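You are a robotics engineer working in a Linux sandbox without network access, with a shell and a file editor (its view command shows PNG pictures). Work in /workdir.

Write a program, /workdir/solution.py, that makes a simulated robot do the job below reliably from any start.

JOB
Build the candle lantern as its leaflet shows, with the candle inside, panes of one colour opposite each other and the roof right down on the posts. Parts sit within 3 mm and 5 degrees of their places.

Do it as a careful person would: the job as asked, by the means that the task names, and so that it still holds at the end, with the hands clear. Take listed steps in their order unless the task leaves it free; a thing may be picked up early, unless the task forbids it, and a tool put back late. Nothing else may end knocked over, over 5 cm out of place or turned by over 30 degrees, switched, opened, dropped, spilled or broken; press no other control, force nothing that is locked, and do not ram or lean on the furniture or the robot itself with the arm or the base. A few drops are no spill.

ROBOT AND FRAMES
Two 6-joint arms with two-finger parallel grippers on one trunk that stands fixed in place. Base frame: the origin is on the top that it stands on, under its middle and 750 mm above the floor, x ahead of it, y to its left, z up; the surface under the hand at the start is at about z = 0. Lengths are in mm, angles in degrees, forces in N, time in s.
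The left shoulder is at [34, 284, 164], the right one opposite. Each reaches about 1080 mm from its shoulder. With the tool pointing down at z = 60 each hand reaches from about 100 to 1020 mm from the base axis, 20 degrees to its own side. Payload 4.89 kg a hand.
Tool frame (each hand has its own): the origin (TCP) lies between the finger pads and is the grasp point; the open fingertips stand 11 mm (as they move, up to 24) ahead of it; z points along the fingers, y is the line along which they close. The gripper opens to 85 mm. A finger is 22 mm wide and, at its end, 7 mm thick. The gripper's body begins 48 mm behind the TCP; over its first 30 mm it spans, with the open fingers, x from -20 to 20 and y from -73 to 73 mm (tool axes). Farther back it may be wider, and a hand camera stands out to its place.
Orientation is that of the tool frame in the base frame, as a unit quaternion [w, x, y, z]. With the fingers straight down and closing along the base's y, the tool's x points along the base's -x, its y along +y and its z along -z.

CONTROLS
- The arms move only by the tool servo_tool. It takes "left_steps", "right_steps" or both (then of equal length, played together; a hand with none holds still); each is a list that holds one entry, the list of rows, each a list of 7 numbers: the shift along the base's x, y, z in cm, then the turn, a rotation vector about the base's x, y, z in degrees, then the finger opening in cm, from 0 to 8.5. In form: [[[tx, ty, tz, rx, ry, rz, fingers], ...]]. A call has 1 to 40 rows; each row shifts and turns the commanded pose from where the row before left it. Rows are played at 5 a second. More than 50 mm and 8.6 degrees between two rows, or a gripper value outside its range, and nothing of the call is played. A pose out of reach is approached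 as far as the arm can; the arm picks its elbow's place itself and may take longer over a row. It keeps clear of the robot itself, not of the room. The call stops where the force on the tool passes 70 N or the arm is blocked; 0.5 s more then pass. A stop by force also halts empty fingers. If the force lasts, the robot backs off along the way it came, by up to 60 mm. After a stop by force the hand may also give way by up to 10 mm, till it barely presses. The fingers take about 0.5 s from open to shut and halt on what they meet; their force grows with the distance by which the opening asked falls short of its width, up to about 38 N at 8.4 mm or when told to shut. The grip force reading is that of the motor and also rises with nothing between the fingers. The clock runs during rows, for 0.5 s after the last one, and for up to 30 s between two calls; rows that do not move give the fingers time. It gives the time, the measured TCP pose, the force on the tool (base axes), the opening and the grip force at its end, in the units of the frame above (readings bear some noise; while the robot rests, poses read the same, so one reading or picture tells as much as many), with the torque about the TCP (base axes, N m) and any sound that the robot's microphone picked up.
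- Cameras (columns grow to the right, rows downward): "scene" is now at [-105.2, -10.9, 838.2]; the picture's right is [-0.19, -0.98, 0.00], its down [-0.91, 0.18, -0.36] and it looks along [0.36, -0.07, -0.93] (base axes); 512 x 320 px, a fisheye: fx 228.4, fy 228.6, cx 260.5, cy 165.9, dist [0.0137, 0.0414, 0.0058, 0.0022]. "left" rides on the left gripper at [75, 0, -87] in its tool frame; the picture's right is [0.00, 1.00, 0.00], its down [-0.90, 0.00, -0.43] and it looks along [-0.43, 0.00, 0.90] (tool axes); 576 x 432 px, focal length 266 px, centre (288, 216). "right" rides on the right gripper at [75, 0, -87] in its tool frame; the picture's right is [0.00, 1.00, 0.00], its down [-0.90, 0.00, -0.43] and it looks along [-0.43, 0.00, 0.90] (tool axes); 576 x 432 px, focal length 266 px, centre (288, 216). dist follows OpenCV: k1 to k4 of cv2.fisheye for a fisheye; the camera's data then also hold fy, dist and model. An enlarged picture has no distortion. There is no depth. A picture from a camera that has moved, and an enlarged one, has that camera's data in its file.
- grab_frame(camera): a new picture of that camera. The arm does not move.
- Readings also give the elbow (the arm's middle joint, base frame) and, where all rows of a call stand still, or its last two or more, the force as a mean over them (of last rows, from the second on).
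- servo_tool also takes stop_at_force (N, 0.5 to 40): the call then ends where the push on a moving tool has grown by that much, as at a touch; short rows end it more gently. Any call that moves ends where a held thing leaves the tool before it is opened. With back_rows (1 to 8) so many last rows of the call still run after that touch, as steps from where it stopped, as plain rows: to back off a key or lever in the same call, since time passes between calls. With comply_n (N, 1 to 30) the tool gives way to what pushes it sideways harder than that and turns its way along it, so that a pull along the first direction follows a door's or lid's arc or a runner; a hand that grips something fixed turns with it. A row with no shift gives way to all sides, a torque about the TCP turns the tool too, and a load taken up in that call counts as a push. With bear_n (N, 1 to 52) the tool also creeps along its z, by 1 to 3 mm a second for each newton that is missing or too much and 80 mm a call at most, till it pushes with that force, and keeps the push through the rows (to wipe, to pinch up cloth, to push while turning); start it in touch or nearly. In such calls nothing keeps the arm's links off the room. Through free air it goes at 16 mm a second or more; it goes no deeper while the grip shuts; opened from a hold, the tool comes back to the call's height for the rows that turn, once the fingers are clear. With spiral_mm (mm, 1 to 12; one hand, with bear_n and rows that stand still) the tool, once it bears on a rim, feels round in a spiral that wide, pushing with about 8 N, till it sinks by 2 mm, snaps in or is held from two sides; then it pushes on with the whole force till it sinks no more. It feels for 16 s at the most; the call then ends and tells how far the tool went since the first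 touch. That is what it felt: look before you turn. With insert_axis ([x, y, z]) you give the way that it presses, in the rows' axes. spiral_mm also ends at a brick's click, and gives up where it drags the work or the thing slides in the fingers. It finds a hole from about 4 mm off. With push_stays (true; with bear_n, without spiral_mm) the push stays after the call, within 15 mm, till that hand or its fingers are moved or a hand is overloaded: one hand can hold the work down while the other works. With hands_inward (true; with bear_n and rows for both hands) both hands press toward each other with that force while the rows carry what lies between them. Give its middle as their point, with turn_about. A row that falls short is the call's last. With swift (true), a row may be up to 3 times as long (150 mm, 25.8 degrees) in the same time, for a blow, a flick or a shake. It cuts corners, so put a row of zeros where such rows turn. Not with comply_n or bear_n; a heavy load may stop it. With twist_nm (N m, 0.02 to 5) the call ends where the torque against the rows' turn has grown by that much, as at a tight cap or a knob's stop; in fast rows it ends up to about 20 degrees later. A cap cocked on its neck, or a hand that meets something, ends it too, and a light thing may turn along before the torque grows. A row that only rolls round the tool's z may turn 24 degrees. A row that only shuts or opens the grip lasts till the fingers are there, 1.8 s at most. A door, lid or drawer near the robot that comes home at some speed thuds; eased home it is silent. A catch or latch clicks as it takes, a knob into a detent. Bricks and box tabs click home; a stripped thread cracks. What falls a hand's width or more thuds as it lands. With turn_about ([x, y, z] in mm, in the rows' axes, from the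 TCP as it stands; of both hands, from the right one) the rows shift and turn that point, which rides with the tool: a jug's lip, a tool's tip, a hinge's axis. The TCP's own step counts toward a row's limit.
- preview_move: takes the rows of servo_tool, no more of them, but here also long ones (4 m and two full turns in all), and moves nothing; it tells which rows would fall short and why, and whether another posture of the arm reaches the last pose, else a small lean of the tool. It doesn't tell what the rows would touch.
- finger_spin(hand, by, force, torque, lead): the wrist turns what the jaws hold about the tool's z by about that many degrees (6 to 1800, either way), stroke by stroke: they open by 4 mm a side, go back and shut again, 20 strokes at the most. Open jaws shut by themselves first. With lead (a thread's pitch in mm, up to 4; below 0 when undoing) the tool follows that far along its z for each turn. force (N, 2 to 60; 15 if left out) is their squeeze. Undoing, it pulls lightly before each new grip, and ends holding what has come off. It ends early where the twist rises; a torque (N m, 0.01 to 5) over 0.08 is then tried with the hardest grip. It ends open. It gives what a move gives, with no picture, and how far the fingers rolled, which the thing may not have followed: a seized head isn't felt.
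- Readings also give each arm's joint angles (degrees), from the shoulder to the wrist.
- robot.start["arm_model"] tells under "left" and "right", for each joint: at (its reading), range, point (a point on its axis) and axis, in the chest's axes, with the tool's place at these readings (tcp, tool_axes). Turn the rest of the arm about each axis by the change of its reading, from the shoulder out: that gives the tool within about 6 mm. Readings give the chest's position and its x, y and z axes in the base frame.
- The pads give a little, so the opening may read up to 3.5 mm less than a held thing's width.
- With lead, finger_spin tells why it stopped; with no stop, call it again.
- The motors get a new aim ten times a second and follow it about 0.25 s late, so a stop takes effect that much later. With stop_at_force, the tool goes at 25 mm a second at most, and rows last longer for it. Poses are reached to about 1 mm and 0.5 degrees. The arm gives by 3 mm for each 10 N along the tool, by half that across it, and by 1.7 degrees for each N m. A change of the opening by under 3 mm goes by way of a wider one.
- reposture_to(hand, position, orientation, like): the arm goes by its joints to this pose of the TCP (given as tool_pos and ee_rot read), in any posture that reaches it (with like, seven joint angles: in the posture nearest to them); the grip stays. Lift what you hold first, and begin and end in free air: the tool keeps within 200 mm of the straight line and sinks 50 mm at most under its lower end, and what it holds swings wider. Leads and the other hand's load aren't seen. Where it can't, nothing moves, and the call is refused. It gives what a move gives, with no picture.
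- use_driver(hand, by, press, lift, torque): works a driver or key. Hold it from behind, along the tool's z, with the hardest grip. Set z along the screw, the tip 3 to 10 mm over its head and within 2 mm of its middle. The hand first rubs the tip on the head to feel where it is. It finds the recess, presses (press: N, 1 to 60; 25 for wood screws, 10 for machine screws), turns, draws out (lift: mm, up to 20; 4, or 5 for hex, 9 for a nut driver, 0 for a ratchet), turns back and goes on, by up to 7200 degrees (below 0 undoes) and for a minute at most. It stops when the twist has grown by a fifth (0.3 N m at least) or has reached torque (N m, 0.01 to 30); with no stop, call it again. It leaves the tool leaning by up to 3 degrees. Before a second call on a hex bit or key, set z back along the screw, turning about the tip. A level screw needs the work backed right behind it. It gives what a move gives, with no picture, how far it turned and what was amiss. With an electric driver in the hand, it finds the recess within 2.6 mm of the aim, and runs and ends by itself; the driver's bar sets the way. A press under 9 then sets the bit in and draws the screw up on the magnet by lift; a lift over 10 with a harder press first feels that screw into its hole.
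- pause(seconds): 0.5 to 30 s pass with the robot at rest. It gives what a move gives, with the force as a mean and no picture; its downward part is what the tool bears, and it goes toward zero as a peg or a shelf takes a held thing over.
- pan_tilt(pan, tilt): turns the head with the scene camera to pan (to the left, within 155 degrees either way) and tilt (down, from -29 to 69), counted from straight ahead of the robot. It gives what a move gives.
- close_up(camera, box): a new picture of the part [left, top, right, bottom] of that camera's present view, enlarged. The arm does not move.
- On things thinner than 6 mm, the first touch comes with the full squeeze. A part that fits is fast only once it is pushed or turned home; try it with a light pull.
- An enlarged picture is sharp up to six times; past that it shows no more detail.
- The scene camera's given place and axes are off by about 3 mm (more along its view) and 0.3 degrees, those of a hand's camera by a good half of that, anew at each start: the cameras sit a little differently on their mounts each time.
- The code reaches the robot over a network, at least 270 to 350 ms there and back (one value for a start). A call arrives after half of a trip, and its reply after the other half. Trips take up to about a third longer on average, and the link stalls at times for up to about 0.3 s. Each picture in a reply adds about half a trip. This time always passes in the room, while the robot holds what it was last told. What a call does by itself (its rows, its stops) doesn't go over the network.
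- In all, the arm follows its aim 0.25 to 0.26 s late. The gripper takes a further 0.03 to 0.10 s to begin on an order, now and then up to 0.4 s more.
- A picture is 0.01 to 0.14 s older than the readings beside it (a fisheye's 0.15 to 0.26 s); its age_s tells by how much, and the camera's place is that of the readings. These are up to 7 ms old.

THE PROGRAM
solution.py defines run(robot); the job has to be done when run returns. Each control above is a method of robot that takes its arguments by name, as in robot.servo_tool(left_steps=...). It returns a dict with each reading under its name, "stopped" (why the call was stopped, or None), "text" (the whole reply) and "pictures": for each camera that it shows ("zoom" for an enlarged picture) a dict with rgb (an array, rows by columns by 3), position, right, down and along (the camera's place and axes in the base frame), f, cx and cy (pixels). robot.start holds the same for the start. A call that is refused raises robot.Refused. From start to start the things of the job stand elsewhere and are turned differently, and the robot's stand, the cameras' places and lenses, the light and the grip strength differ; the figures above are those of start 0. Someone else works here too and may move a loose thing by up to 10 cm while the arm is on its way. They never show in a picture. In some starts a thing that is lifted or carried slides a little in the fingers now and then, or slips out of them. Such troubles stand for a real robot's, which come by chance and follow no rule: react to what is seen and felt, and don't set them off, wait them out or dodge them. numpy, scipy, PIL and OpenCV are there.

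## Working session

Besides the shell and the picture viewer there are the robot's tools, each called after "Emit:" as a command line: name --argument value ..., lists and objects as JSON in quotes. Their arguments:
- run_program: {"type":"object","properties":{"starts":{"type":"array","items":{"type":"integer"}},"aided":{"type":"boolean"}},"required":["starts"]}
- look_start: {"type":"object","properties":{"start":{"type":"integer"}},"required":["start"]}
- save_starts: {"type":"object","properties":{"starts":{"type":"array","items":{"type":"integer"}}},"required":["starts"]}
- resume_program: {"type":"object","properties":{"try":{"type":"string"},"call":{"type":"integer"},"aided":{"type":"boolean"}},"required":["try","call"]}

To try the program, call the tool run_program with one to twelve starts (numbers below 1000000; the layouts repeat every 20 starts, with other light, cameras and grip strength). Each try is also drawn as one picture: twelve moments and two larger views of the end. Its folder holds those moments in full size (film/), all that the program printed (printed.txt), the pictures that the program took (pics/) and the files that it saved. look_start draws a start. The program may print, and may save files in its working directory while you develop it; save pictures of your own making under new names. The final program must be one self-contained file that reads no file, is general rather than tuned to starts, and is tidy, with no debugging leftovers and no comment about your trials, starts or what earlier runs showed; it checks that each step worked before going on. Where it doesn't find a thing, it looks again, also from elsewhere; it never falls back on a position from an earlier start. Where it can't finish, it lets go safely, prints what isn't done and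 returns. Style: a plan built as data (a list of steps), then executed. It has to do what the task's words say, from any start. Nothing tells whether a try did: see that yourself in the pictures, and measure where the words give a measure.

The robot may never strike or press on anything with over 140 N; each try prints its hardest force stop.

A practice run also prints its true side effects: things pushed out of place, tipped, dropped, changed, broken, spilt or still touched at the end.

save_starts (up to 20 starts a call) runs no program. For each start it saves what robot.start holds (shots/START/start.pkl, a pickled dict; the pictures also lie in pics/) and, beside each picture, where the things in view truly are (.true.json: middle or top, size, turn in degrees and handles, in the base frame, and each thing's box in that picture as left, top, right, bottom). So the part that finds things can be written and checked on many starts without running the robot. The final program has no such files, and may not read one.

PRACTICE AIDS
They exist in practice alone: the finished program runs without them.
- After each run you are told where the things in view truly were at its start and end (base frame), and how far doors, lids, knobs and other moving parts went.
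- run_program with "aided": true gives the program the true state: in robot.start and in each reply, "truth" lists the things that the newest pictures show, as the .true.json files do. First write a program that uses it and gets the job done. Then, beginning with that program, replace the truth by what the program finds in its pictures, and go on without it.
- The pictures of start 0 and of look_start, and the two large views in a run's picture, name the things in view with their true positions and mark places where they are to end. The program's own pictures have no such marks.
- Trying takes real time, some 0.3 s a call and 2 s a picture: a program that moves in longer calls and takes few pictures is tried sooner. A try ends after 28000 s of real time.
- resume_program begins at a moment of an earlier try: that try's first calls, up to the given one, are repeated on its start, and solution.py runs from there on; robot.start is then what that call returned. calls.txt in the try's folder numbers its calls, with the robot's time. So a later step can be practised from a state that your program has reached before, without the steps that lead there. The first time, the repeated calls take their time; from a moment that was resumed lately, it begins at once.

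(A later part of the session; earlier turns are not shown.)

```bash
cd /workdir && cat src/d_arm.py src/e_room.py
```

```text
# ---------------------------------------------------------------- the arms

UPPER_ARM, FOREARM, WRIST_OFFSET, WRIST_LINK, HAND_LENGTH = 425, 392, 134, 100, 242
# Balls along each link (count, radius): column, shoulder, upper arm, elbow, forearm, three wrist links.
LINKS = [(3, 66), (3, 60), (8, 50), (4, 60), (10, 42), (4, 42), (4, 42), (5, 42)]
LINK_OF_BALL = np.repeat(np.arange(len(LINKS)), [count for count, _ in LINKS])
SHOULDER, UPPER, FORE, WRIST, HAND = 1, 2, 4, 6, 8


def hand_balls(opening):
    """Rows of x, y, z and radius in the tool's axes: fingers, body and camera."""
    half, tip = opening / 2, fingertip(opening)
    finger = [(x, half + 4 + k, tip - 5 - 14 * k, 5 + k) for k in range(3) for x in (-6, 6)]
    finger += [(0, half + 18, tip - 48, 13), (0, half / 2 + 40, -55, 15), (0, 48, -76, 19), (0, 18, -72, 24)]
    mirrored = [(x, -y, z, radius) for x, y, z, radius in finger]
    return np.array(finger + mirrored + [(80, 0, -98, 30), (48, 0, -108, 24)], float)


def in_reach(robot, paths):
    """Whether the robot itself finds that its arms can take these poses, one after the other."""
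    rows = {f"{arm.name}_steps": [arm.rows(poses)] for arm, poses in paths.items()}
    try:
        return "every row is in reach" in robot.preview_move(**rows)["text"]
    except robot.Refused:
        return False


class Arm:
    """One arm: its readings, where its links are for a pose of the tool, and its moves."""

    def __init__(self, robot, name):
        self.robot, self.name = robot, name
        self.side = 1 if name == "left" else -1
        self.foot = np.add(robot.start["chest position"], robot.start["arm_model"][name]["point"][0])
        self.read(robot.start)
        self.aim, self.opening = self.pose, WIDE_OPEN
        self.mount, self.calibrated, self.in_doubt = CAMERA_MOUNT, False, False

    def read(self, reply):
        w, *xyz = reply[f"{self.name}_ee_rot"]
        self.pose = Pose(reply[f"{self.name}_tool_pos"], Rotation.from_quat([*xyz, w]).as_matrix())
        self.width = reply[f"{self.name}_grip_width"]

    def bearing(self, wrist):
        """Heading (radians) and reach of the arm with its wrist at this offset from the foot."""
        reach = np.sqrt(np.maximum(wrist[..., 0] ** 2 + wrist[..., 1] ** 2 - WRIST_OFFSET ** 2, 1))
        return np.arctan2(wrist[..., 1], wrist[..., 0]) + self.side * np.arctan2(WRIST_OFFSET, reach), reach

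    def balls(self, poses, carried):
        """Centres (pose, ball, 3), radii and links of balls that cover the arm, and which poses it can take."""
        p, R = np.array([pose.p for pose in poses]), np.array([pose.R for pose in poses])
        along = R[:, :, 2]
        wrist = p - HAND_LENGTH * along - self.foot
        heading, reach = self.bearing(wrist)
        ahead = np.stack([np.cos(heading), np.sin(heading), 0 * heading], -1)
        inward = -self.side * np.cross(Z, ahead)
        link = unit(np.cross(along, np.cross(Z, ahead)))
        end = wrist - WRIST_LINK * link - WRIST_OFFSET * inward
        span = length(end)
        pitch = np.arctan2(end[:, 2], (end * ahead).sum(-1)) + np.arccos(
            np.clip((UPPER_ARM ** 2 + span ** 2 - FOREARM ** 2) / (2 * UPPER_ARM * span), -1, 1))
        elbow = UPPER_ARM * (np.cos(pitch)[:, None] * ahead + np.sin(pitch)[:, None] * Z)
        possible = ((reach > 50) & (span > 130) & (span < 800) & (np.abs(heading) < 2.8)
                    & ((R[:, :, 0] * link).sum(-1) < 0.96) & (np.abs((along * inward).sum(-1)) < 0.9))
        ends = [(0 * end - 100 * Z, 0 * end + 15 * Z), (60 * inward, 150 * inward),
                (138 * inward + elbow * 0.14, 138 * inward + elbow), (elbow + 147 * inward, elbow + 15 * inward),
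                (elbow + 7 * inward, end + 7 * inward), (end + 7 * inward, end + WRIST_OFFSET * inward),
                (wrist - 115 * link, wrist + 10 * link), (wrist - 15 * along, wrist + 135 * along)]
        links = [self.foot + np.linspace(a, b, count, axis=1) for (a, b), (count, _) in zip(ends, LINKS)]
        centres = np.concatenate(links + [p[:, None] + carried[:, :3] @ R.transpose(0, 2, 1)], 1)
        radii = np.append([LINKS[k][1] for k in LINK_OF_BALL], carried[:, 3])
        return centres, radii, np.append(LINK_OF_BALL, [HAND] * len(carried)), possible

    def stance(self, pose):
        """Heading, reach, height, and the hand's yaw (from the heading), lean and roll."""
        heading, reach = self.bearing(pose(-HAND_LENGTH * Z) - self.foot)
        yaw, lean, roll = hand_angles(pose)
        return np.array([np.degrees(heading), reach, pose.p[2], wrap(yaw - np.degrees(heading)), lean, roll])

    def pose_in(self, stance):
        heading, reach, height, yaw, lean, roll = stance
        wrist = upright(*self.foot, heading)([reach, -self.side * WRIST_OFFSET, 0])
        pose = hand_pose(wrist, heading + yaw, lean, roll)
        return Pose(pose(HAND_LENGTH * Z), pose.R).at_height(height)

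    def path(self, start, way, step=40.0, swing=7.5):
        """Poses through the way: straight over short stretches, else swinging round the foot."""
        poses = []
        for goal in way:
            first, last = self.stance(start), self.stance(goal)
            straight = length((goal.p - start.p)[:2]) < 80

            def between(share):
                pose = self.pose_in(first + share * (last - first))
                return Pose(start.p + share * (goal.p - start.p), pose.R) if straight else pose

            samples = [between(share) for share in np.linspace(0, 1, 7)]
            need = max(max(length(b.p - a.p) / step, angle_between(a, b) / swing)
                       for a, b in zip(samples, samples[1:]))
            count = max(1, int(np.ceil(6 * need)))
            poses += [between(k / count) for k in range(1, count)] + [goal]
            start = goal
        return poses

    def rows(self, poses):
        return [[float(value) for value in (*(b.p - a.p) / 10, *turn_vector(b.R @ a.R.T), self.opening / 10)]
                for a, b in zip([self.aim] + poses, poses)]

    def reaches(self, way):
        return in_reach(self.robot, {self: self.path(self.aim, way, 80, 15)})

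    def move(self, *way, step=40.0, rest=0, touch=None):
        """Goes the way. With touch (N) it tells whether it got through; any other stop is trouble."""
        poses = self.path(self.aim, way, step)
        poses += [poses[-1] if poses else self.aim] * rest
        options = {"stop_at_force": touch} if touch else {}
        for first in range(0, len(poses), 40):
            stretch = poses[first:first + 40]
            reply = self.robot.servo_tool(**{f"{self.name}_steps": [self.rows(stretch)]}, **options)
            self.read(reply)
            if touch and "as much as was asked" in (reply["stopped"] or ""):
                played = self.path(self.aim, stretch, 0.5)
                self.aim = min(played, key=lambda pose: length(pose.p - self.pose.p))
                return False
            self.aim = stretch[-1]
            if reply["stopped"] or length(self.pose.p - self.aim.p) > 15:
                self.aim = self.pose
                raise Trouble(f"the {self.name} arm stopped short: {reply['stopped'] or 'out of reach'}")
        return True

    def settle(self, goal, step=40.0):
        """Goes to the goal and makes up for what the readings still lack."""
        self.move(goal, step=step, rest=3)
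        for _ in range(2):
            if (length((self.pose([0 * Z, 90 * Z]) - goal([0 * Z, 90 * Z])) / [0.6, 0.6, 1.2]) < 1).all():
                break
            self.aim = self.pose
            self.move(goal, rest=2)

    def set_fingers(self, opening):
        self.opening = opening
        self.move(rest=3)


# ---------------------------------------------------------------- room to move

CLUTTER_HEIGHT = 140        # whatever else is on the table may be this high, and twice that well beyond the kit
HALF_REACH = 540            # so much room is taken to be ahead of the robot
TRUNK = [Thing(Kind("trunk", (150, 60, 110), 180, [box("robot", 150, 60, 0, 110)]), upright(3, 0)),
         Thing(Kind("mast", (90, 40, 900), 180, [box("robot", 90, 40, 0, 300)]), upright(-65, 0))]
# Places for an idle arm: heading towards the other arm, reach, height.
RESTS = [(0, 400, 400), (-12, 400, 400), (-35, 400, 400), (0, 380, 620), (20, 380, 620), (40, 380, 620),
         (55, 330, 660)]
# Where the robot itself is in the way of a straight lift, the lift leans to one of these sides.
SLANTS = [turn(Z * angle) @ X * 60 for angle in range(0, 360, 45)]


def least_gap(centres, radii, other_centres, other_radii):
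    gaps = length(centres[:, :, None] - other_centres[:, None]) - radii[:, None] - other_radii
    return gaps.min((1, 2))


@dataclass(eq=False)
class Leg:
    """Poses of one arm that lie close together, as above a part and at it."""
    arm: Arm
    poses: list
    carried: np.ndarray
    cost: float = 0
    floor: float = CLUTTER_HEIGHT
    part: Thing = None
    note: object = None
    lift: tuple = None          # its start, its height and the balls of the loaded hand


class Room:
    """What is known to be free, and ways through it."""

    def __init__(self, robot):
        self.robot = robot
        self.arms = left, right = [Arm(robot, "left"), Arm(robot, "right")]
        self.base, block, rack = Thing(BASE), Thing(BLOCK), Thing(RACK)
        self.kit = [self.base, block, rack, Thing(CANDLE), Thing(ROOF)]
        self.kit += [Thing(POST, seat, block) for seat in BLOCK_SOCKETS]
        self.kit += [Thing(PANE, seat, rack) for seat in RACK_SLOTS]
        centres, radii = zip(*(arm.balls([arm.pose], hand_balls(arm.opening))[:2] for arm in self.arms))
        centres, radii = np.hstack(centres)[0], np.hstack(radii)
        self.front = max(HALF_REACH, (centres[:, 0] + radii).max())
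        self.sides = [min(right.foot[1] - 120, (centres[:, 1] - radii).min() - 10),
                      max(left.foot[1] + 120, (centres[:, 1] + radii).max() + 10)]

    @property
    def things(self):
        return [thing for thing in self.kit if thing.found]

    def held(self, arm):
        return next((thing for thing in self.kit if thing.on is arm), None)

    def nearest_foot(self, thing):
        """The level vector to the thing from the nearer of the arms' feet."""
        return min(((thing.pose.p - arm.foot) * [1, 1, 0] for arm in self.arms), key=length)

    def other(self, arm):
        return self.arms[arm is self.arms[0]]

    @staticmethod
    def rests(arm):
        return [arm.aim] + [arm.pose_in([-arm.side * heading, reach, z, 0, 0, 0]) for heading, reach, z in RESTS]

    def carried(self, arm):
        """Balls of the hand as it is now, with what it holds."""
        held = self.held(arm)
        return self.hand_with(held.kind, held.place) if held else hand_balls(arm.opening)

    def now(self, arm):
        """What a way for this arm has to allow for: its loaded hand and the other arm's pose."""
        return self.carried(arm), self.other(arm).aim

    @staticmethod
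    def hand_with(kind, place):
        balls = kind.balls()
        return np.vstack([hand_balls(kind.width), np.column_stack([place(balls[:, :3]), balls[:, 3]])])

    def gaps(self, arm, poses, carried, floor=CLUTTER_HEIGHT, ignore=None):
        """For each pose the spare room (mm) to the surroundings, and that to the arm itself."""
        centres, radii, link, possible = arm.balls(poses, carried)
        far = max([thing.pose.p[0] for thing in self.things if not thing.on], default=0)
        x, y, z = np.moveaxis(centres, -1, 0)
        ground = np.select([link <= UPPER, link <= WRIST], [-100, CLUTTER_HEIGHT], floor)
        gaps = [max(self.front, far + 150) - x, y - self.sides[0] - 8, self.sides[1] - y - 8,
                z - ground - CLUTTER_HEIGHT * np.clip((x - far - 120) / 100, 0, 1)]
        gaps += [part.distance(centres) - 8 for part in TRUNK]
        gaps += [thing.distance(centres) - np.where((link > SHOULDER) & (radii > 20), 8, 1)
                 for thing in self.things if thing is not ignore and not isinstance(thing.on, Arm)]
        own = [least_gap(centres[:, near], radii[near], centres[:, far], radii[far]) - spare for near, far, spare
               in ((link <= UPPER, link >= WRIST, 10), (link == FORE, link == HAND, 0))]
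        return np.where(possible, [(np.min(gaps, 0) - radii).min(1), np.min(own, 0)], -100)

    def gaps_between(self, arm, poses, carried, other_pose):
        other = self.other(arm)
        return least_gap(*arm.balls(poses, carried)[:2], *other.balls([other_pose], self.carried(other))[:2]) - 5

    def routes(self, arm, start, goal, carried, other_pose, ignore=None):
        """Clear ways from start to goal. Those that keep well off the robot come first."""
        def gaps(poses):
            outer, own = self.gaps(arm, poses, carried, ignore=ignore)
            return np.array([outer, np.minimum(own, self.gaps_between(arm, poses, carried, other_pose))])

        ends = gaps([start, goal])
        if ends[:, 1].min() < 0:
            return
        needed = np.minimum(ends.min(1) - 1, [0, 30])
        first, last = arm.stance(start), arm.stance(goal)
        top = max(first[2], last[2])
        ways = itertools.chain(
            [[]], ([start.at_height(z), goal.at_height(z)] for z in (top, top + 60)),
            ([arm.pose_in([at[0], reach, max(top, 280) + rise, *(first[3:] + last[3:]) / 2]) for at in stops]
             for rise in (0, 150) for reach in (450, 380, 520) for stops in ([(first + last) / 2], [first, last])),
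            ([rest] for rest in self.rests(arm)[1:4]))
        tight = []
        for way in ways:
            spare = gaps(arm.path(start, way + [goal])).min(1)
            if (spare >= needed).all():
                yield way + [goal]
            elif (spare >= np.minimum(needed, 0)).all():
                tight.append(way + [goal])
        yield from tight

    def route(self, *ends_and_surroundings):
        return next(self.routes(*ends_and_surroundings), None)

    def tops(self, arm, start, height, carried, other_pose, ignore=None):
        """The upper ends of clear straight ways between the start and that height, the upright one first."""
        @cache
        def spare(top):
            poses = arm.path(start, [top], 20)
            outer, own = self.gaps(arm, poses, carried, 0, ignore).min(1)
            return min(own, self.gaps_between(arm, poses, carried, other_pose).min(), own if top is plumb else outer)

        plumb = start.at_height(max(height, start.p[2]))
        if spare(plumb) >= 0:
            yield plumb
        yield from (top for top in sorted(map(plumb.shifted, SLANTS), key=spare, reverse=True) if spare(top) >= 0)

    def above(self, arm, pose, height):
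        """A pose at that height to go down from to this one."""
        return next(self.tops(arm, pose, height, *self.now(arm)), pose.at_height(height))

    def rise(self, arm, *heights):
        """Takes the hand up to the first of the heights that has a clear way, else to the last."""
        tops = (top for height in heights for top in self.tops(arm, arm.aim, height, *self.now(arm)))
        least = arm.aim.at_height(max(heights[-1], arm.aim.p[2]))
        arm.move(next((top for top in tops if arm.reaches([top])), least), step=25)

    def go_if_clear(self, arm, goal):
        way = next(filter(arm.reaches, self.routes(arm, arm.aim, goal, *self.now(arm))), None)
        return way is not None and arm.move(*way, rest=3)

    def travel(self, arm, goal):
        if not self.go_if_clear(arm, goal):
            raise Trouble(f"no clear way for the {arm.name} arm")

    def spread(self, heading, reach, z, lean):
        """Takes both arms to this stance, as far as there is a clear way."""
        goals = {arm: arm.pose_in([-arm.side * heading, reach, z, 0, lean, 0]) for arm in self.arms}
        for arm in self.arms * 2:
            if arm.aim is not goals[arm]:
                self.go_if_clear(arm, goals[arm])

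    def clearing(self, arm, rest):
        """The way by which this arm steps aside, if it has to, and then the other's way to its rest; or None."""
        other = self.other(arm)
        if rest is other.aim:
            return [], []
        for aside in self.rests(arm):
            second = self.route(other, other.aim, rest, self.carried(other), aside)
            first = [] if aside is arm.aim else second and self.route(arm, arm.aim, aside, *self.now(arm))
            if second and first is not None:
                return first, second
        return None

    def accepts(self, leg, first, second):
        """Whether there is a way to the leg after this clearing, and the robot itself finds it in reach."""
        arm, other = leg.arm, self.other(leg.arm)
        aside, rest = (first or [arm.aim])[-1], (second or [other.aim])[-1]
        third = self.route(arm, aside, leg.poses[0], hand_balls(0), rest)
        if third is None:
            return False
        first, second = arm.path(arm.aim, first, 300, 60), other.path(other.aim, second, 300, 60)
        third = arm.path(aside, third + leg.poses[1:], 150, 45)
        return in_reach(self.robot, {arm: first + [aside] * len(second) + third,
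                                     other: [other.aim] * len(first) + second + [rest] * len(third)})

    def joins(self, legs, rest):
        """Whether the loaded hand has a clear way up from each leg and over to the next."""
        legs = [leg for leg in legs if leg.lift]
        tops = [next(self.tops(leg.arm, *leg.lift, rest, leg.part), None) for leg in legs]
        return all(tops) and all(self.route(leg.arm, start, goal, leg.lift[-1], rest, leg.part)
                                 for leg, start, goal in zip(legs, tops, tops[1:]))

    def choose(self, options):
        """Of these tuples of legs the cheapest that has room, and the clearing for it; or None."""
        rests = {self.other(arm): [pose for pose in self.rests(arm) if pose is arm.aim
                                   or self.gaps(arm, [pose], self.carried(arm))[0, 0] >= 0] for arm in self.arms}

        @cache
        def prices(leg):
            """What it costs to be short of room, for each rest of the other arm."""
            outer, own = self.gaps(leg.arm, leg.poses, leg.carried, leg.floor, leg.part).min(1)
            found = np.full(len(rests[leg.arm]), np.inf)
            for k, rest in enumerate(rests[leg.arm] if min(outer, own) >= 0 else []):
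                spare = min(own, self.gaps_between(leg.arm, leg.poses, leg.carried, rest).min())
                if spare >= 0:
                    found[k] = max(0, 40 - spare) + max(0, 4 - outer) + 1.5 * k
            return found

        clearing = cache(self.clearing)
        accepted = cache(lambda leg, rest: clearing(leg.arm, rest) and self.accepts(leg, *clearing(leg.arm, rest)))
        queue = [(sum(leg.cost for leg in legs), index, -1) for index, legs in enumerate(options)]
        heapq.heapify(queue)
        while queue:
            cost, index, k = heapq.heappop(queue)
            legs = options[index]
            arm = legs[0].arm
            if k < 0:
                if all(np.isfinite(prices(leg)).any() for leg in legs):
                    for k, price in enumerate(sum(prices(leg) for leg in legs)):
                        if np.isfinite(price):
                            heapq.heappush(queue, (cost + price, index, k))
            elif all(accepted(leg, rests[arm][k]) for leg in legs) and self.joins(legs, rests[arm][k]):
                return legs, *clearing(arm, rests[arm][k])
        return None

    def arrange(self, options):
        """Chooses among the tuples of legs and gets the other arm out of the way. Gives the legs, or None."""
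        choice = self.choose(options)
        if options and not choice:
            self.spread(*RESTS[0], 0)
            choice = self.choose(options)
        if not choice:
            return None
        legs, *ways = choice
        for arm, way in zip((legs[0].arm, self.other(legs[0].arm)), ways):
            if way:
                arm.move(*way, rest=3)
        return legs
```

```bash
cd /workdir && cat src/f_chart.py src/g_eyes.py
```

```text
# ---------------------------------------------------------------- searching the table

CELL = 4.0
TABLE_X, TABLE_Y = np.arange(-160, 680, CELL), np.arange(-920, 760, CELL)


def ramp(values, none, full):
    return np.clip((values - none) / (full - none), 0, 1)


def tints(view):
    """For each tint, how well each pixel has it, against the picture's middling colour."""
    mixes = cv2.GaussianBlur(view.logs, (0, 0), 0.8) @ np.array([BRIGHT, WARM, RED], np.float32).T
    lit = mixes[::4, ::4][mixes[::4, ::4, 0] > np.log(60)]
    bright, warm, red = np.moveaxis(mixes - (np.median(lit, 0) if len(lit) else 0), -1, 0)
    patch = int(view.f * 45 / view.camera.p[2]) | 1
    around = cv2.blur(bright, (patch, patch))
    level = cv2.resize(cv2.medianBlur(bright[::patch // 2, ::patch // 2].copy(), 5), bright.shape[::-1])
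    return {"slate": ramp(warm, -0.07, -0.14) * ramp(warm, -0.45, -0.3),
            "spot": ramp(around - bright, 0.05, 0.4) * ramp(warm, 0.3, 0.1),
            "wood": ramp(warm, 0.15, 0.3) * ramp(red, 0.65, 0.45) * ramp(bright, -1.1, -0.7),
            "wax": ramp(bright - level, 0.05, 0.3) * ramp(np.abs(warm - 0.08), 0.3, 0.15),
            "dark": ramp(bright, -0.4, -0.9) * ramp(warm, 0.1, 0.3) * ramp(warm, 1.1, 0.9),
            "copper": ramp(red, 0.3, 0.55) * ramp(warm, 0.7, 1.0),
            "bright": bright, "warm": warm}


class Chart:
    """Views laid on level planes over the table, to find things roughly."""

    def __init__(self):
        self.views, self.layers = [], {}

    def add(self, view, arms, held=()):
        """Takes in the view, but for the parts of it that show the robot and what it holds."""
        clear = np.ones(view.size[::-1], np.float32)
        held = [thing for thing in held if view.camera.inverse()(thing.corners)[:, 2].min() > 5]
        for thing in TRUNK + view.hand + held:
            for solid in thing.kind.solids:
                pixels = np.clip(view.project(thing.pose(solid.corners)), -5000, 5000)
                cv2.fillConvexPoly(clear, cv2.convexHull(pixels.astype(np.int32)), 0)
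        for arm in arms:
            centres, radii, link, _ = arm.balls([arm.pose], hand_balls(arm.width))
            depths = view.camera.inverse()(centres[0])[:, 2]
            for pixel, radius, depth in zip(view.project(centres[0]), radii, depths):
                if depth > 180:
                    cv2.circle(clear, tuple(pixel.astype(int)), int(view.f * (radius + 5) / depth), 0, -1)
        self.views.append((view, tints(view), clear))
        self.layers = {}

    def layer(self, tint, z):
        """The mean of the tint on the plane at that height, and by how many views each cell is seen."""
        if (tint, z) not in self.layers:
            total, count = np.zeros((2, len(TABLE_X), len(TABLE_Y)), np.float32)
            for view, shades, clear in self.views:
                lens = np.array([[view.f, 0, view.centre[0]], [0, view.f, view.centre[1]], [0, 0, 1]])
                corner = np.array([TABLE_X[0], TABLE_Y[0], z]) - view.camera.p
                warp = lens @ view.camera.R.T @ np.column_stack([CELL * Y, CELL * X, corner])
                shade, seen = (cv2.warpPerspective(image, warp, total.shape[::-1], flags=cv2.INTER_LINEAR
                                                   | cv2.WARP_INVERSE_MAP) for image in (shades[tint] * clear, clear))
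                total, count = total + shade, count + seen
            self.layers[tint, z] = (total + 0.03) / (count + 0.1), count
        return self.layers[tint, z]

    def places(self, signs, yaws, within=None, count=3):
        """The likeliest poses, with their scores, of something with these signs; within a range of a point."""
        logs = {}
        for name, points in signs.items():
            for z in {round(point[2]) for point in points}:
                shown = self.layer(name.split()[-1], z)[0]
                logs[name, z] = np.log(0.1 + 0.9 * (1 - shown if name.startswith("no ") else shown))
        best, best_yaw = np.zeros((2, len(TABLE_X), len(TABLE_Y)), np.float32)
        for yaw in yaws:
            total = sum(np.roll(logs[name, round(z)], (-round(x / CELL), -round(y / CELL)), (0, 1)) / len(points)
                        for name, points in signs.items() for x, y, z in upright(0, 0, 0, yaw)(points))
            score = np.exp(total / len(signs))
            best_yaw[score > best], best = yaw, np.maximum(score, best)
        cells = np.dstack(np.meshgrid(TABLE_X, TABLE_Y, indexing="ij"))
        best[(cells[..., 0] < -30) | (cells[..., 0] > 600)] = 0
        if within:
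            best[length(cells - within[0][:2]) > within[1]] = 0
        best, found = cv2.GaussianBlur(best, (0, 0), 0.6), []
        for _ in range(count):
            peak = np.unravel_index(best.argmax(), best.shape)
            found.append((upright(*cells[peak], 0, best_yaw[peak]), best[peak]))
            best[length(cells - cells[peak]) < 45] = 0
        return found

    def open_to(self, start, side):
        """How far the table is seen to go on from y = start to that side, up to the crease at a wall."""
        bright, count = self.layer("bright", 0)
        band = (TABLE_X > 100) & (TABLE_X < 400)
        level = np.ma.median(np.ma.array(bright, mask=count < 0.5)[band], axis=0).filled(np.nan)
        crease = np.minimum(np.roll(level, 6), np.roll(level, -6)) - level
        ends = TABLE_Y[~(crease < 0.3) & ((TABLE_Y - start) * side > 0)]
        return min(ends, key=abs, default=start)

    def warmth(self, pane):
        """The middling warmth of a pane's colour, over all views of its face."""
        points = pane.pose([(x, 0, z) for x in (-24, -8, 8, 24) for z in (30, 45, 60, 75, 88)])
        values = []
        for view, shades, clear in self.views:
            pixels = view.project(points)
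            u, v = pixels[view.shows(pixels)].round().astype(int).T
            face = abs(unit(pane.middle - view.camera.p) @ pane.pose.R[:, 1])
            values += list(shades["warm"][v, u][clear[v, u] > 0]) * int(face * 10)
        return np.median(values) if values else np.nan


def signs_of(subject, things):
    """The signs of a thing together with those of what stands on it."""
    riders, signs = [thing for thing in things if thing.on is subject], {}
    for name, points in subject.kind.signs.items():
        for point in points:
            if all(length((rider.place.p - point)[:2]) > 8 for rider in riders):
                signs.setdefault(name, []).append(point)
    for rider in riders:
        for name, points in rider.kind.signs.items():
            signs.setdefault(name, []).extend(rider.place(points))
    return signs



# ---------------------------------------------------------------- keeping track of the things

# So much of a thing's outline has to be where it should be: to find it, to follow it, to follow it in the hand,
# and to feel for a lost pane, which shows little from afar.
SEEN, SURE, HELD, GLIMPSED = 0.65, 0.55, 0.45, 0.35
# Stances to look over the table from, one after the other: heading towards the other arm, reach, height, lean.
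LOOKOUTS = [(0, 404, 430, 28), (-12, 400, 400, 0), (-35, 400, 430, 28), (0, 440, 500, 40)]
# Views of the base that settle how a camera sits on its hand: yaws to choose from, distance, offset in the picture.
MOUNT_VIEWS = [((0, 15, -15), 270, 0), ((75, 60, 45, 90, 30), 270, 0.25), ((-75, -60, -45, -90, -30), 270, 0.25),
               ((0, 15, -15), 250, -0.35)]


def on_table(thing, span):
    """Spans for the fit of a thing that can only slide and turn where it stands; a roof may sit high on the posts."""
    return [span, span, 4 if thing.kind is ROOF and thing.on else 0, 0, 0, 0 if thing.kind is CANDLE else span]


def merit(found):
    return found.support * min(1, len(found.edges.points) / 24) if found.edges else 0


class Eyes:
    """Keeps the room's things where the cameras show them."""

    def __init__(self, room):
        self.room, self.robot = room, room.robot

    def look(self, arm, *things):
        """A view from the hand, enlarged on these things."""
        if not things:
            return View(self.robot.grab_frame(camera=arm.name)["pictures"][arm.name], arm)
        whole = View(self.robot.start["pictures"][arm.name], arm)
        corners = [thing.corners for thing in self.room.things if thing in things or thing.on in things]
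        pixels = np.clip(whole.project(np.vstack(corners)), 0, whole.size)
        half = whole.size / 2 * np.clip(((np.ptp(pixels, axis=0) + 40) / whole.size).max(), 0.4, 1)
        middle = np.clip((pixels.min(0) + pixels.max(0)) / 2, half, whole.size - half)
        frame = [int(value) for value in (*(middle - half), *(middle + half))]
        return View(self.robot.close_up(camera=arm.name, box=frame)["pictures"]["zoom"], arm)

    def overview(self):
        """The middle of the head camera's view, which shows the table."""
        return View(self.robot.close_up(camera="scene", box=[156, 50, 356, 250])["pictures"]["zoom"])

    def survey(self, wanted):
        """Finds what stands on the table, looking from more and more places until the wanted things are found."""
        room, chart = self.room, Chart()
        self.robot.pan_tilt(pan=0, tilt=69)
        for lookout in LOOKOUTS:
            room.spread(*lookout)
            held = [room.held(arm) for arm in room.arms if room.held(arm)]
            for view in [self.look(arm) for arm in room.arms] + [self.overview()]:
                chart.add(view, room.arms, held)
            if lookout is LOOKOUTS[0] and not room.things:
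                room.sides = [side * max(side * y, side * chart.open_to(side * 400, side))
                              for y, side in zip(room.sides, (-1, 1))]
            missing = [thing for thing in room.kit if not thing.on and not self.locate(thing, chart) and wanted(thing)]
            if not missing and self.tell_colours(chart):
                return
        raise Trouble(f"cannot find the {missing[0].kind.name}" if missing else "cannot tell the panes' colours")

    def locate(self, thing, chart):
        """Puts the thing where the chart's views show it, and tells whether they do."""
        kept, room = thing.place, self.room
        others = [other for other in room.things if other is not thing and not other.on]

        def seen_at(holder, place, span):
            thing.on, thing.place = holder, place
            if not holder and any(other.distance(thing.middle) < 0 for other in others):
                return Fit(place)
            fits = [fit(view, room.things, thing, on_table(thing, span)) for view, *_ in chart.views]
            return max(fits, key=lambda one: merit(one) + 0.25 * (merit(one) > SEEN and bool(one.edges.view.hand)))

        guesses = [(holder, seat, 5, chance) for (holder, seat), chance in thing.chances.items() if holder and not kept]
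        if thing.kind not in (POST, PANE):
            # Of the turns that look alike, only the one nearest to its last keeps a holder's seats told apart.
            signs, symmetry = signs_of(thing, room.kit), thing.kind.symmetry
            yaws = wrap(np.arange(0, symmetry, 6), symmetry) + (kept.yaw if kept else 0)
            guesses += [(None, pose, 12, score) for pose, score in chart.places(signs, yaws, kept and (kept.p, 140))]
            if kept:
                guesses += [(None, kept, 4, score + 0.05) for _, score in chart.places(signs, yaws[:1], (kept.p, 8), 1)]
        sights = [(seen_at(holder, place, span), score, holder, place) for holder, place, span, score in guesses]
        least = GLIMPSED if thing.kind is PANE else SEEN
        sights = [(merit(found) + score, holder, place if holder else found.pose)
                  for found, score, holder, place in sights if merit(found) > least and score > 0.4]
        _, thing.on, thing.place = max(sights, key=lambda sight: sight[0], default=(0, None, kept))
        if kept and length(thing.place.p - kept.p) < 10 and angle_between(thing.place, kept) < 7:
            thing.place = kept      # from afar this is no move, and it may have been measured from close by
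        return bool(sights)

    def tell_colours(self, chart):
        """The two warmer of the panes are the amber ones. Tells whether the colours are known."""
        panes = [thing for thing in self.room.kit if thing.kind is PANE]
        if not panes[0].colour:
            warmth = np.array([chart.warmth(pane) for pane in panes])
            if not np.diff(np.sort(warmth))[1] > 0.2 or np.isnan(warmth).any():
                return False
            for pane, value in zip(panes, warmth):
                pane.colour = "amber" if value > np.median(warmth) else "blue"
        return True

    def track(self, view, thing):
        """Measures anew where the thing stands."""
        near, far = (fit(view, self.room.things, thing, on_table(thing, span)) for span in (2, 11))
        found = far if far.support > near.support + 0.08 else near
        if found.support < SURE:
            raise Trouble(f"the {thing.kind.name} is not where it was")
        thing.pose = found.pose

    def confirm(self, view, thing):
        """Makes sure, from too close to measure well, that the thing has stayed where it was."""
        found = fit(view, self.room.things, thing, on_table(thing, 2))
        if found.support < 0.3 or length((found.pose.p - thing.pose.p)[:2]) > 3.5:
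            raise Trouble(f"the {thing.kind.name} has moved")

    def follow_slide(self, view, part, swing=0):
        """Measures how far the held part has slid along the fingers since it was taken, and how it has swung."""
        arm, kept, fits, flat = part.on, part.place, [], part.kind is ROOF
        for slide in range(0, 37, 6):
            part.place = kept.at_height(part.taken + slide)
            fits.append(fit(view, self.room.things, part, [2 * flat, 0, 3.5, 0, swing, 0], arm.pose, ends=not flat))
        part.place = kept
        scores = np.array([one.contrast - 0.02 * angle_between(one.pose, part.pose) for one in fits])
        # What shows through a pane may be clearer than its own end, so there the shortest likely slide counts.
        found = fits[np.argmax(scores >= scores.max() * (0.65 if part.kind is PANE else 1))]
        if found.support > HELD:
            place = arm.pose.inverse() * found.pose
            swung = Pose(R=(place * kept.inverse()).R)
            slide = swung.inverse()(place.p)[2] - part.taken
            slide *= slide > 1.5
            part.place = swung * kept.at_height(part.taken + slide)
            part.taken = part.place.p[2] - slide

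    def follow_shift(self, view, part):
        """Measures how far the held part has shifted along the fingers' pads."""
        found = fit(view, self.room.things, part, [5, 0, 0, 0, 0, 0], ends=part.kind is PANE)
        if found.support > HELD and length(found.pose.p - part.pose.p) > 1:
            part.pose = found.pose

    def calibrate(self, arm):
        """Finds how the camera sits on the hand, if it can view the base from several sides."""
        room, base, views = self.room, self.room.base, []
        for yaws, distance, offset in MOUNT_VIEWS:
            target = CAMERA_MOUNT(unit(np.array([offset, -0.12, 1])) * distance)
            options = []
            for (i, yaw), (j, lean) in itertools.product(enumerate(yaws), enumerate((15, 5, 25, 35))):
                pose = hand_pose(base.pose(28 * Z), yaw, lean) * Pose(-target)
                cost = 2 * i + 3 * j + 0.03 * abs(arm.stance(pose)[1] - 420)
                options.append([Leg(arm, [pose], hand_balls(WIDE_OPEN), cost)])
            for leg in room.arrange(options) or []:
                room.travel(arm, leg.poses[0])
                views.append(self.look(arm, base))
        if len(views) < 3:
            return
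        for spans in ([10, 10, 5, 0, 0, 6], on_table(base, 2)):
            for view in views:
                view.camera = view.tool * arm.mount
            fits = [fit(view, room.things, base, spans) for view in views]
            fits = [found for found in fits if found.support > SURE]
            if len(fits) < 3:
                raise Trouble("the base is not where it was")
            arm.mount, base.place = adjust_mount(CAMERA_MOUNT, fits)
        arm.calibrated = True
```

```bash
cd /workdir && cat src/h_work.py src/i_plan.py; cat dbg.py; cat x_drop.py
```

```text
# ---------------------------------------------------------------- taking and placing

LOOK_HEIGHT = 185           # of the tool, at the least, to look at a part
CLEAR_HEIGHT = 360          # of the tool, to be above all that stands on the table
FIRST_LIFT = 25             # after which a part is looked at in the fingers
# Where a part does not go into its seat it is tried so far aside: along and across the fingers' pads.
PROBES = [(0, 0), (1.5, 0), (-1.5, 0), (0, 1.5), (0, -1.5), (3, 0), (-3, 0)]
LONG_SLIDE = 10             # a part that has slid so far in the fingers is taken anew
DRAW = 38                   # by so much a holder may be drawn away from an arm's foot
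ATTEMPTS = 6


class Jam(Trouble):
    """A part does not go into its seat."""


def carry_height(hold):
    """Of the tool, so that the part's foot is clear of the posts and of all else on the table."""
    return CLUTTER_HEIGHT + 16 + hold.p[2]


def looking(pose):
    """The pose of the tool from which it looks at a part before going down to this one."""
    return pose.at_height(max(LOOK_HEIGHT, pose.p[2] + 70))


def holds_on(kind):
    """Poses of the tool on a part of this kind, each with its cost."""
    return [(hand_pose(Z * (kind.grip_height + rise + abs(lean) * (0.2 if kind is ROOF else 0)), 0, lean),
             abs(lean) * (1 if lean > 0 else 1.5) + rise)
            for lean, rise in itertools.product(range(-32, kind.most_lean + 1, 8), kind.rises)]


def legs_to(arm, part, holder, seats, hold, cost=0):
    """Legs down to the part in each of these seats, from each side; their notes are seat and hold."""
    legs, height = [], carry_height(hold)
    hand, loaded = hand_balls(part.kind.opening), Room.hand_with(part.kind, hold.inverse())
    for seat, yaw in itertools.product(seats, range(0, 360, part.kind.symmetry)):
        place = seat * upright(0, 0, 0, yaw)
        pose = Thing(part.kind, place, holder).pose * hold
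        _, reach, _, twist, _, _ = arm.stance(pose)
        if abs(hand_angles(pose)[0]) < 125:
            poses = [pose.at_height(height), looking(pose), pose.shifted(40 * Z), pose.shifted(-2 * Z)]
            strain = 0.05 * abs(hand_angles(pose)[0]) + 0.03 * abs(twist) + 0.05 * abs(reach - 420)
            legs.append(Leg(arm, poses, hand, cost + strain, 2, part, (place, hold),
                            (pose.shifted(FIRST_LIFT * Z), height, loaded)))
    return legs


def gripped(arm, kind):
    return max(kind.width - 3.5, 1.2) < arm.width < kind.width + 2.5


class Builder:
    """Carries out the steps of the plan."""

    def __init__(self, robot):
        self.robot, self.room = robot, Room(robot)
        self.eyes, self.base = Eyes(self.room), self.room.base
        self.built = []
        self.homes = {}             # where a holder stood before it was drawn out
        self.origin = None          # holder and seat that the part in hand came from

    @contextmanager
    def reported(self, what):
        """Trouble ends the block and is printed."""
        try:
            yield
        except (Trouble, self.robot.Refused) as trouble:
            print(f"{what}: {trouble}")

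    def carry_out(self, step):
        for attempt in range(ATTEMPTS):
            with self.reported(step.text):
                if attempt or not self.built:
                    self.take_stock()
                return self.transfer(step)
        raise Trouble(f"it failed {ATTEMPTS} times")

    def take_stock(self):
        """Takes the hands up and finds where everything is."""
        for arm in self.room.arms:
            self.back_off(arm)
        needed = [part.on or part for part in self.room.kit if part.kind.width and part not in self.built]
        self.eyes.survey(lambda thing: thing is self.base or thing in needed)
        for arm in self.room.arms:
            if (arm.in_doubt or not arm.calibrated) and not self.room.held(arm):
                arm.in_doubt = False
                self.eyes.calibrate(arm)

    def back_off(self, arm):
        """Takes the hand up, clear of the table's things, and notes if it has lost its part."""
        part = self.room.held(arm)
        least = carry_height(part.place.inverse()) if part else LOOK_HEIGHT
        self.room.rise(arm, CLEAR_HEIGHT, least)
        if part and not gripped(arm, part.kind):
            part.on = part.place = None
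        if not self.room.held(arm):
            arm.opening = WIDE_OPEN

    def transfer(self, step):
        """Brings a part into its seat: the one in hand, else the one that is hardest to reach."""
        room = self.room
        seats = [seat for seat in step.seats if all(length(seat.p - part.place.p) > 1 for part in self.built)]
        parts = [part for part in room.kit if (part.kind, part.colour) == (step.kind, step.colour)
                 and part not in self.built]
        part = min(parts, key=lambda one: 0 if one.on in (self.base, *room.arms) else length(room.nearest_foot(one)))
        legs = room.arrange(self.options(part, seats))
        if not legs:
            self.draw_out(part)
            raise Trouble("no arm had room for it")
        arm = legs[0].arm
        if part.on is not arm:
            self.take(arm, part, *legs[0].note)
            self.lift(arm, part)
        try:
            self.put(arm, part, self.base, legs[-1].note[0])
        except Jam:
            arm.in_doubt = True
            self.put(arm, part, *self.origin)
            raise
        self.check(arm, part)
        self.built.append(part)

    def takes(self, part):
        """For each arm and hold, the legs to the part where it stands."""
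        for arm, (hold, cost) in itertools.product(self.room.arms, holds_on(part.kind)):
            if arm.calibrated:
                yield arm, hold, legs_to(arm, part, part.on, [part.place], hold, cost)

    def options(self, part, seats):
        """Legs to take the part, unless it is in hand, and to put it into one of the seats."""
        if isinstance(part.on, Arm):
            return [[leg] for leg in legs_to(part.on, part, self.base, seats, part.place.inverse())]
        return [pair for arm, hold, legs in self.takes(part)
                for pair in itertools.product(legs, legs_to(arm, part, self.base, seats, hold))]

    def draw_out(self, part):
        """Slides the part's block or rack a little away from the arm's foot, with another part as a handle."""
        room, holder = self.room, part.on
        if holder in (None, self.base, *room.arms):
            return
        stroke = DRAW - length(holder.place.p - self.homes.setdefault(holder, holder.place.p))
        outline = holder.pose(border(*holder.kind.size[:2], 10) + rectangle(*holder.kind.size[:2], 10))
        others = [thing for thing in room.things if holder not in (thing, thing.on)]
        shifts = [turn(Z * angle) @ unit(room.nearest_foot(part)) * stroke for angle in (0, 25, -25, 50, -50)]
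        shifts = [shift for shift in shifts if all(other.distance(outline + shift).min() > 4 for other in others)]
        if stroke < 6 or not shifts:
            return
        handles = [thing for thing in room.things if thing.on is holder and thing is not part]
        for leg in room.arrange([[leg] for one in handles for *_, legs in self.takes(one) for leg in legs]) or []:
            self.take(leg.arm, leg.part, *leg.note)
            start = leg.arm.pose.p
            try:
                leg.arm.move(leg.arm.aim.shifted(shifts[0]), step=3, touch=22)
            finally:
                holder.place = holder.place.shifted((leg.arm.pose.p - start) * [1, 1, 0])
                self.release(leg.arm, leg.part, *self.origin)

    @staticmethod
    def lower(arm, goal):
        """Goes down through what should be free air, feeling for anything in the way."""
        if not arm.move(goal, step=5, touch=8):
            raise Trouble(f"the {arm.name} hand met something on its way down")
        arm.settle(goal)

    def take(self, arm, part, place, hold):
        kind, source = part.kind, (part.on, part.place)
        holder = part if kind is ROOF else part.on or part
        part.place, arm.opening = place, WIDE_OPEN
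        self.room.travel(arm, looking(part.pose * hold))
        self.eyes.track(self.eyes.look(arm, holder), holder)
        arm.opening = kind.opening
        for rise in (45, 0):
            self.lower(arm, (part.pose * hold).shifted(rise * Z))
            self.eyes.confirm(self.eyes.look(arm, holder), holder)
        arm.set_fingers(0)
        if not gripped(arm, kind):
            arm.set_fingers(kind.opening)
            part.on = part.place = None
            part.chances[source] = part.chances.get(source, 1) - 0.5
            raise Trouble(f"the fingers missed the {kind.name}")
        grip = part.pose.inverse() * arm.pose       # the fingers centre the part and square it up
        self.origin = part.on, part.place
        part.on, part.place = arm, hand_pose(grip.p * [1, 0, 1], 0, hand_angles(grip)[1]).inverse()
        part.taken, part.chances = part.place.p[2], {source: 1}

    def lift(self, arm, part):
        """Eases the part off its seat and makes sure that it has come along."""
        arm.move(arm.aim.shifted(FIRST_LIFT * Z), step=10, rest=2)
        self.inspect(arm, part)
        if part.slide > LONG_SLIDE:
            self.set_down(arm, part, *self.origin)
            raise Trouble(f"the {part.kind.name} slid in the fingers")

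    def inspect(self, arm, part, *in_sight, sideways=False, swing=0):
        """Measures where the held part is in the fingers, and where the things in sight are."""
        if not gripped(arm, part.kind):
            raise Trouble(f"the {part.kind.name} has left the fingers")
        view = self.eyes.look(arm, part, *in_sight)
        if sideways:
            self.eyes.follow_shift(view, part)
        else:
            self.eyes.follow_slide(view, part, swing)
        for thing in in_sight:
            self.eyes.track(view, thing)

    def put(self, arm, part, holder, seat):
        kind = part.kind
        depth = holder and holder.kind.depth or kind.depth
        in_sight = [holder] if holder and kind is not ROOF else []

        def goal():
            return Thing(kind, seat, holder).pose * part.place.inverse()

        height = carry_height(part.place.inverse())
        for probe in PROBES:
            if kind.swing or not any(probe):        # a swing shows only from high up, with the foot clear of its seat
                self.room.rise(arm, height)
                part.chances[holder, seat] = 1
                self.room.travel(arm, self.room.above(arm, goal().shifted(FIRST_LIFT * Z), height))
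                self.inspect(arm, part, *in_sight, swing=kind.swing)
            self.lower(arm, goal().shifted((depth + 15) * Z))
            self.inspect(arm, part, *in_sight, sideways=any(probe) and not kind.swing)
            short = self.insert(arm, part, goal().shifted(turn(Z * hand_angles(goal())[0]) @ [*probe, 0]), depth)
            if not holder or short < np.clip(0.55 * depth, 3.5, 25):
                return self.release(arm, part, holder, seat)
            if depth + 1 < short < depth + 10:      # it bears on the seat's rim, so it has slid
                part.place = part.place.shifted((short - depth) * Z)
            arm.move(arm.aim.shifted(12 * Z), step=6)
        raise Jam(f"the {kind.name} does not go into its seat")

    @staticmethod
    def insert(arm, part, goal, depth):
        """Lowers the held part until it bears, and tells how far short of the goal that is."""
        if arm.move(goal.shifted((depth + 4) * Z), step=2, touch=6):
            arm.settle(arm.aim)
            stages = [(depth - 7, 1.5, part.kind.press), (5, 5, 12), (-10 - part.slide, 1.5, 10)]
            if all(arm.move(goal.shifted(rise * Z), step=step, touch=force)
                   for rise, step, force in stages if rise < arm.aim.p[2] - goal.p[2]):
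                raise Trouble(f"the {part.kind.name} found nothing to bear on")
        return arm.pose.p[2] - goal.p[2]

    def set_down(self, arm, part, holder=None, seat=None):
        """Lowers the part straight down until it bears, and lets go."""
        arm.move(arm.aim.shifted(-(part.pose.p[2] + 4) * Z), step=2.5, touch=6)
        self.release(arm, part, holder, seat)

    @staticmethod
    def release(arm, part, holder, seat):
        arm.set_fingers(part.kind.opening)
        part.on, part.place = holder, seat
        arm.move(arm.aim.shifted(50 * Z), step=15)
        arm.opening = WIDE_OPEN
        arm.move(arm.aim.at_height(max(LOOK_HEIGHT + 15, arm.aim.p[2] + 25)), rest=3)

    def check(self, arm, part):
        """Looks from above the lantern whether the part sits in its place."""
        self.room.go_if_clear(arm, arm.aim.shifted((self.base.pose.p - part.pose.p) * [1, 1, 0]))
        view = self.eyes.look(arm, self.base)
        if part.kind is not ROOF:
            self.eyes.track(view, self.base)
        found = fit(view, self.room.things, part, [2, 2, 8, 0, 0, 0])
        if found.support < 0.45:
            raise Trouble(f"the {part.kind.name} is not seen in its place")
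        if found.pose.p[2] - part.pose.p[2] > max(4, part.kind.depth / 3):
            raise Trouble(f"the {part.kind.name} is not right down")

    def withdraw(self):
        """Puts back what is still in hand, or else sets it down, and takes the hands clear."""
        def put_back(arm, part):
            self.put(arm, part, *self.origin)

        for arm, way in itertools.product(self.room.arms, (put_back, self.set_down)):
            with self.reported(f"Clearing the {arm.name} hand"):
                self.back_off(arm)
                if self.room.held(arm):
                    way(arm, self.room.held(arm))
        with self.reported("Parking the arms"):
            self.room.spread(*RESTS[0], 0)



# ---------------------------------------------------------------- the plan

@dataclass
class Step:
    text: str
    kind: Kind
    seats: list             # in the base's axes; any free one will do
    colour: str = ""


PLAN = [Step("candle into the round recess", CANDLE, [RECESS]),
        *(Step(f"post {n} into a corner socket", POST, BASE_SOCKETS) for n in (1, 2, 3, 4)),
        *(Step(f"amber pane {n} between the posts", PANE, GROOVES[0::2], "amber") for n in (1, 2)),
        *(Step(f"blue pane {n} between the posts", PANE, GROOVES[1::2], "blue") for n in (1, 2)),
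        Step("roof down on the posts", ROOF, [POST_TOPS])]


def run(robot):
    builder, steps = Builder(robot), list(PLAN)
    try:
        while steps:
            builder.carry_out(steps[0])
            steps.pop(0)
        print("The lantern is built.")
    except Trouble as trouble:
        print(f"Giving up, as {trouble}. Not done: " + "; ".join(step.text for step in steps))
    builder.withdraw()


# ======== debug layer ========
import pickle, time, traceback
LOG=[]; NOTES=[]; CTX={'tag':'','room':None,'step':''}
TN={'lantern base':BASE,'post block':BLOCK,'pane block':RACK,'lantern candle':CANDLE,'lantern roof':ROOF,'lantern post':POST,'lantern pane':PANE}
def note(*a):
    s=' '.join(str(np.round(x,1)) if isinstance(x,(np.ndarray,float)) else str(x) for x in a)
    NOTES.append(f"[{len(LOG)-1} t={CTX.get('t',0):.0f}] "+s)
class Spy:
    def __init__(s,r): s.r=r; s.start=r.start; s.Refused=r.Refused
    def __getattr__(s,n):
        f=getattr(s.r,n)
        def call(**k):
            rep=f(**k); CTX['t']=rep.get('t',CTX.get('t',0))
            if n in('grab_frame','close_up'):
                room=CTX['room']; pic=list(rep['pictures'].values())[0]
                h={a.name:a for a in room.arms}.get(k['camera'])
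                d={q:v for q,v in pic.items() if q!='rgb'}; d['png']=cv2.imencode('.png',pic['rgb'])[1]
                things=[(t.kind.name,t.colour,t.pose.p,t.pose.R,'arm' if isinstance(t.on,Arm) else t.on and t.on.kind.name) for t in room.things]
                LOG.append(dict(tag=CTX['tag'],step=CTX['step'],hand=h and h.name,tool=h and (h.pose.p,h.pose.R),width=h and h.width,pic=d,truth=rep.get('truth',[]),things=things,
                    arms=[(a.pose.p,a.pose.R) for a in room.arms],mount=h and (h.mount.p,h.mount.R),keys=list(rep)[:40] if len(LOG)<4 else None))
            elif n=='servo_tool' and rep['stopped'] and 'as much as was asked' not in rep['stopped']: note('STOPPED',rep['stopped'][:150])
            elif n=='preview_move' and 'every row is in reach' not in rep['text']: note('REFUSED',list(k),len(list(k.values())[0][0]),rep['text'][:260].replace('\n',' '))
            return rep
        return call
def true_of(t):
    c=[u for u in LOG[-1]['truth'] if TN.get(u['name']) is t.kind] if LOG else []
    return min(c,key=lambda u:length(u['centre']-t.middle)) if c else None
def err(t,R=np.eye(3)):
    u=true_of(t)
    return 'unseen' if u is None else f"{np.round((t.middle-u['centre'])@R,1)} yaw {wrap(t.pose.yaw-u['yaw'],t.kind.symmetry)*(t.kind is not CANDLE):.1f} tilt {u['tilt']}"
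def wrap_method(cls,name,before=None,after=None,static=False):
    f=getattr(cls,name)
    def g(*a,**k):
        old=CTX['tag']
        if before: before(*a,**k)
        try: r=f(*a,**k)
        finally: CTX['tag']=old
        if after: after(r,*a,**k)
        return r
    setattr(cls,name,staticmethod(g) if static else g)
def tag(s):
    def b(*a,**k): CTX['tag']=s
    return b
_fit=fit; FITS=[]
def fit(*a,**k):
    r=_fit(*a,**k); FITS.append(r); del FITS[:-7]; return r
wrap_method(Eyes,'survey',tag('survey'),lambda r,s,*a:note('survey',np.array(s.room.sides),[(t.kind.name[-4:],np.round(t.pose.p[:2]).tolist(),round(t.pose.yaw)) for t in s.room.things if not t.on],[t.colour[:1] for t in s.room.kit if t.kind is PANE]))
wrap_method(Eyes,'calibrate',tag('cal'),lambda r,s,arm:note('cal',arm.name,(CAMERA_MOUNT.inverse()*arm.mount).p,[round(float(f.support),2) for f in FITS[-4:]],err(s.room.base)))
_track=Eyes.track
def track(s,view,t):
    p=t.place
    try: _track(s,view,t)
    finally: note(' track',CTX['tag'],t.kind.name[-5:],[round(float(f.support),2) for f in FITS[-2:]],len(FITS[-1].edges.points) if FITS[-1].edges else 0,'moved',float(length(t.place.p-p.p)),'err',err(t,turn(Z*hand_angles(view.tool)[0])))
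Eyes.track=track
_confirm=Eyes.confirm
def confirm(s,view,t):
    try: _confirm(s,view,t)
    finally: note(' confirm',t.kind.name[-5:],round(float(FITS[-1].support),2),float(length(FITS[-1].pose.p-t.pose.p)))
Eyes.confirm=confirm
def _wrapslide(name):
    f0=getattr(Eyes,name)
    def slide(s,view,t,*a):
        u=true_of(t); R=view.tool.R; e0=u and (u['centre']-t.middle)@R; p=t.pose.p; f0(s,view,t,*a)
        F=FITS[-7:] if name=='follow_slide' else FITS[-1:]
        f=next(o for o in F if o.contrast>=(.65 if t.kind is PANE else 1)*max(q.contrast for q in F))
        note(' slide'+'L'*(CTX['tag']=='lift'),t.kind.name,'lean',round(hand_angles(view.tool)[1]),'true',e0,'tilt',u and u['tilt'],'fit',((f.pose.p-p)@R)[::2],round(float(f.support),2),'used',((t.pose.p-p)@R)[::2],'w',t.on.width)
    setattr(Eyes,name,slide)
_wrapslide('follow_slide'); _wrapslide('follow_shift')
def b_take(s,arm,part,place,hold):
    CTX['tag']='take'; note('TAKE',part.kind.name,arm.name,part.pose.p[:2],np.round(hand_angles(Thing(part.kind,place,part.on).pose*hold)),'h',hold.p[2])
wrap_method(Builder,'take',b_take)
wrap_method(Builder,'put',tag('put'))
wrap_method(Builder,'lift',tag('lift'))
wrap_method(Builder,'check',tag('check'),lambda r,s,arm,part:note(' check',part.kind.name,round(float(FITS[-1].support),2),FITS[-1].pose.p-part.pose.p,'err',err(part)))
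wrap_method(Builder,'insert',None,lambda r,arm,part,goal,depth:note(' insert' if r<np.clip(.55*depth,3.5,25) else ' JAM',part.kind.name,(arm.pose.p-goal.p)@turn(Z*hand_angles(goal)[0]),arm.force),static=True)
def b_step(s,step): CTX['step']=step.text
wrap_method(Builder,'carry_out',b_step)
_read=Arm.read
def read(s,reply): _read(s,reply); s.force=np.array(reply.get(f"{s.name}_mean force", reply[f"{s.name}_force"]))
Arm.read=read
_init=Room.__init__
def init(s,robot): _init(s,robot); CTX['room']=s
Room.__init__=init
_print=print
def print(*a): note('PRINT',*a); _print(*a)
_run=run
def run(robot):
    try: _run(Spy(robot))
    except Exception: note(traceback.format_exc()); _print(traceback.format_exc()[-600:])
    finally:
        note('cpu',time.process_time())
        pickle.dump(LOG,open('log.pkl','wb')); open('notes.txt','w').write('\n'.join(NOTES)+'\n')
# test: a part is lost at its holder, or in its seat in the lantern
SEEN_EV=set()
def once(key):
    if key in SEEN_EV: return False
    SEEN_EV.add(key); return True
def lose(arm,part):
    arm.set_fingers(part.kind.opening); arm.move(arm.aim.shifted(55*Z),step=15); arm.set_fingers(0); note('LOSE',part.kind.name)
_lift=Builder.lift
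def lift(s,arm,part):
    step=CTX['step']
    if step.startswith(('candle','post 2','amber pane 1','blue pane 2')) and once('l'+step): lose(arm,part)
    _lift(s,arm,part)
Builder.lift=lift
_rel=Builder.release
def rel(arm,part,holder,seat):
    step=CTX['step']
    if holder and holder.kind is BASE and step.startswith(('candle','post 3','amber pane 2','blue pane 1','roof')) and once('r'+step):
        lose(arm,part); raise Trouble('forced loss in the lantern')
    _rel(arm,part,holder,seat)
Builder.release=staticmethod(rel)
```

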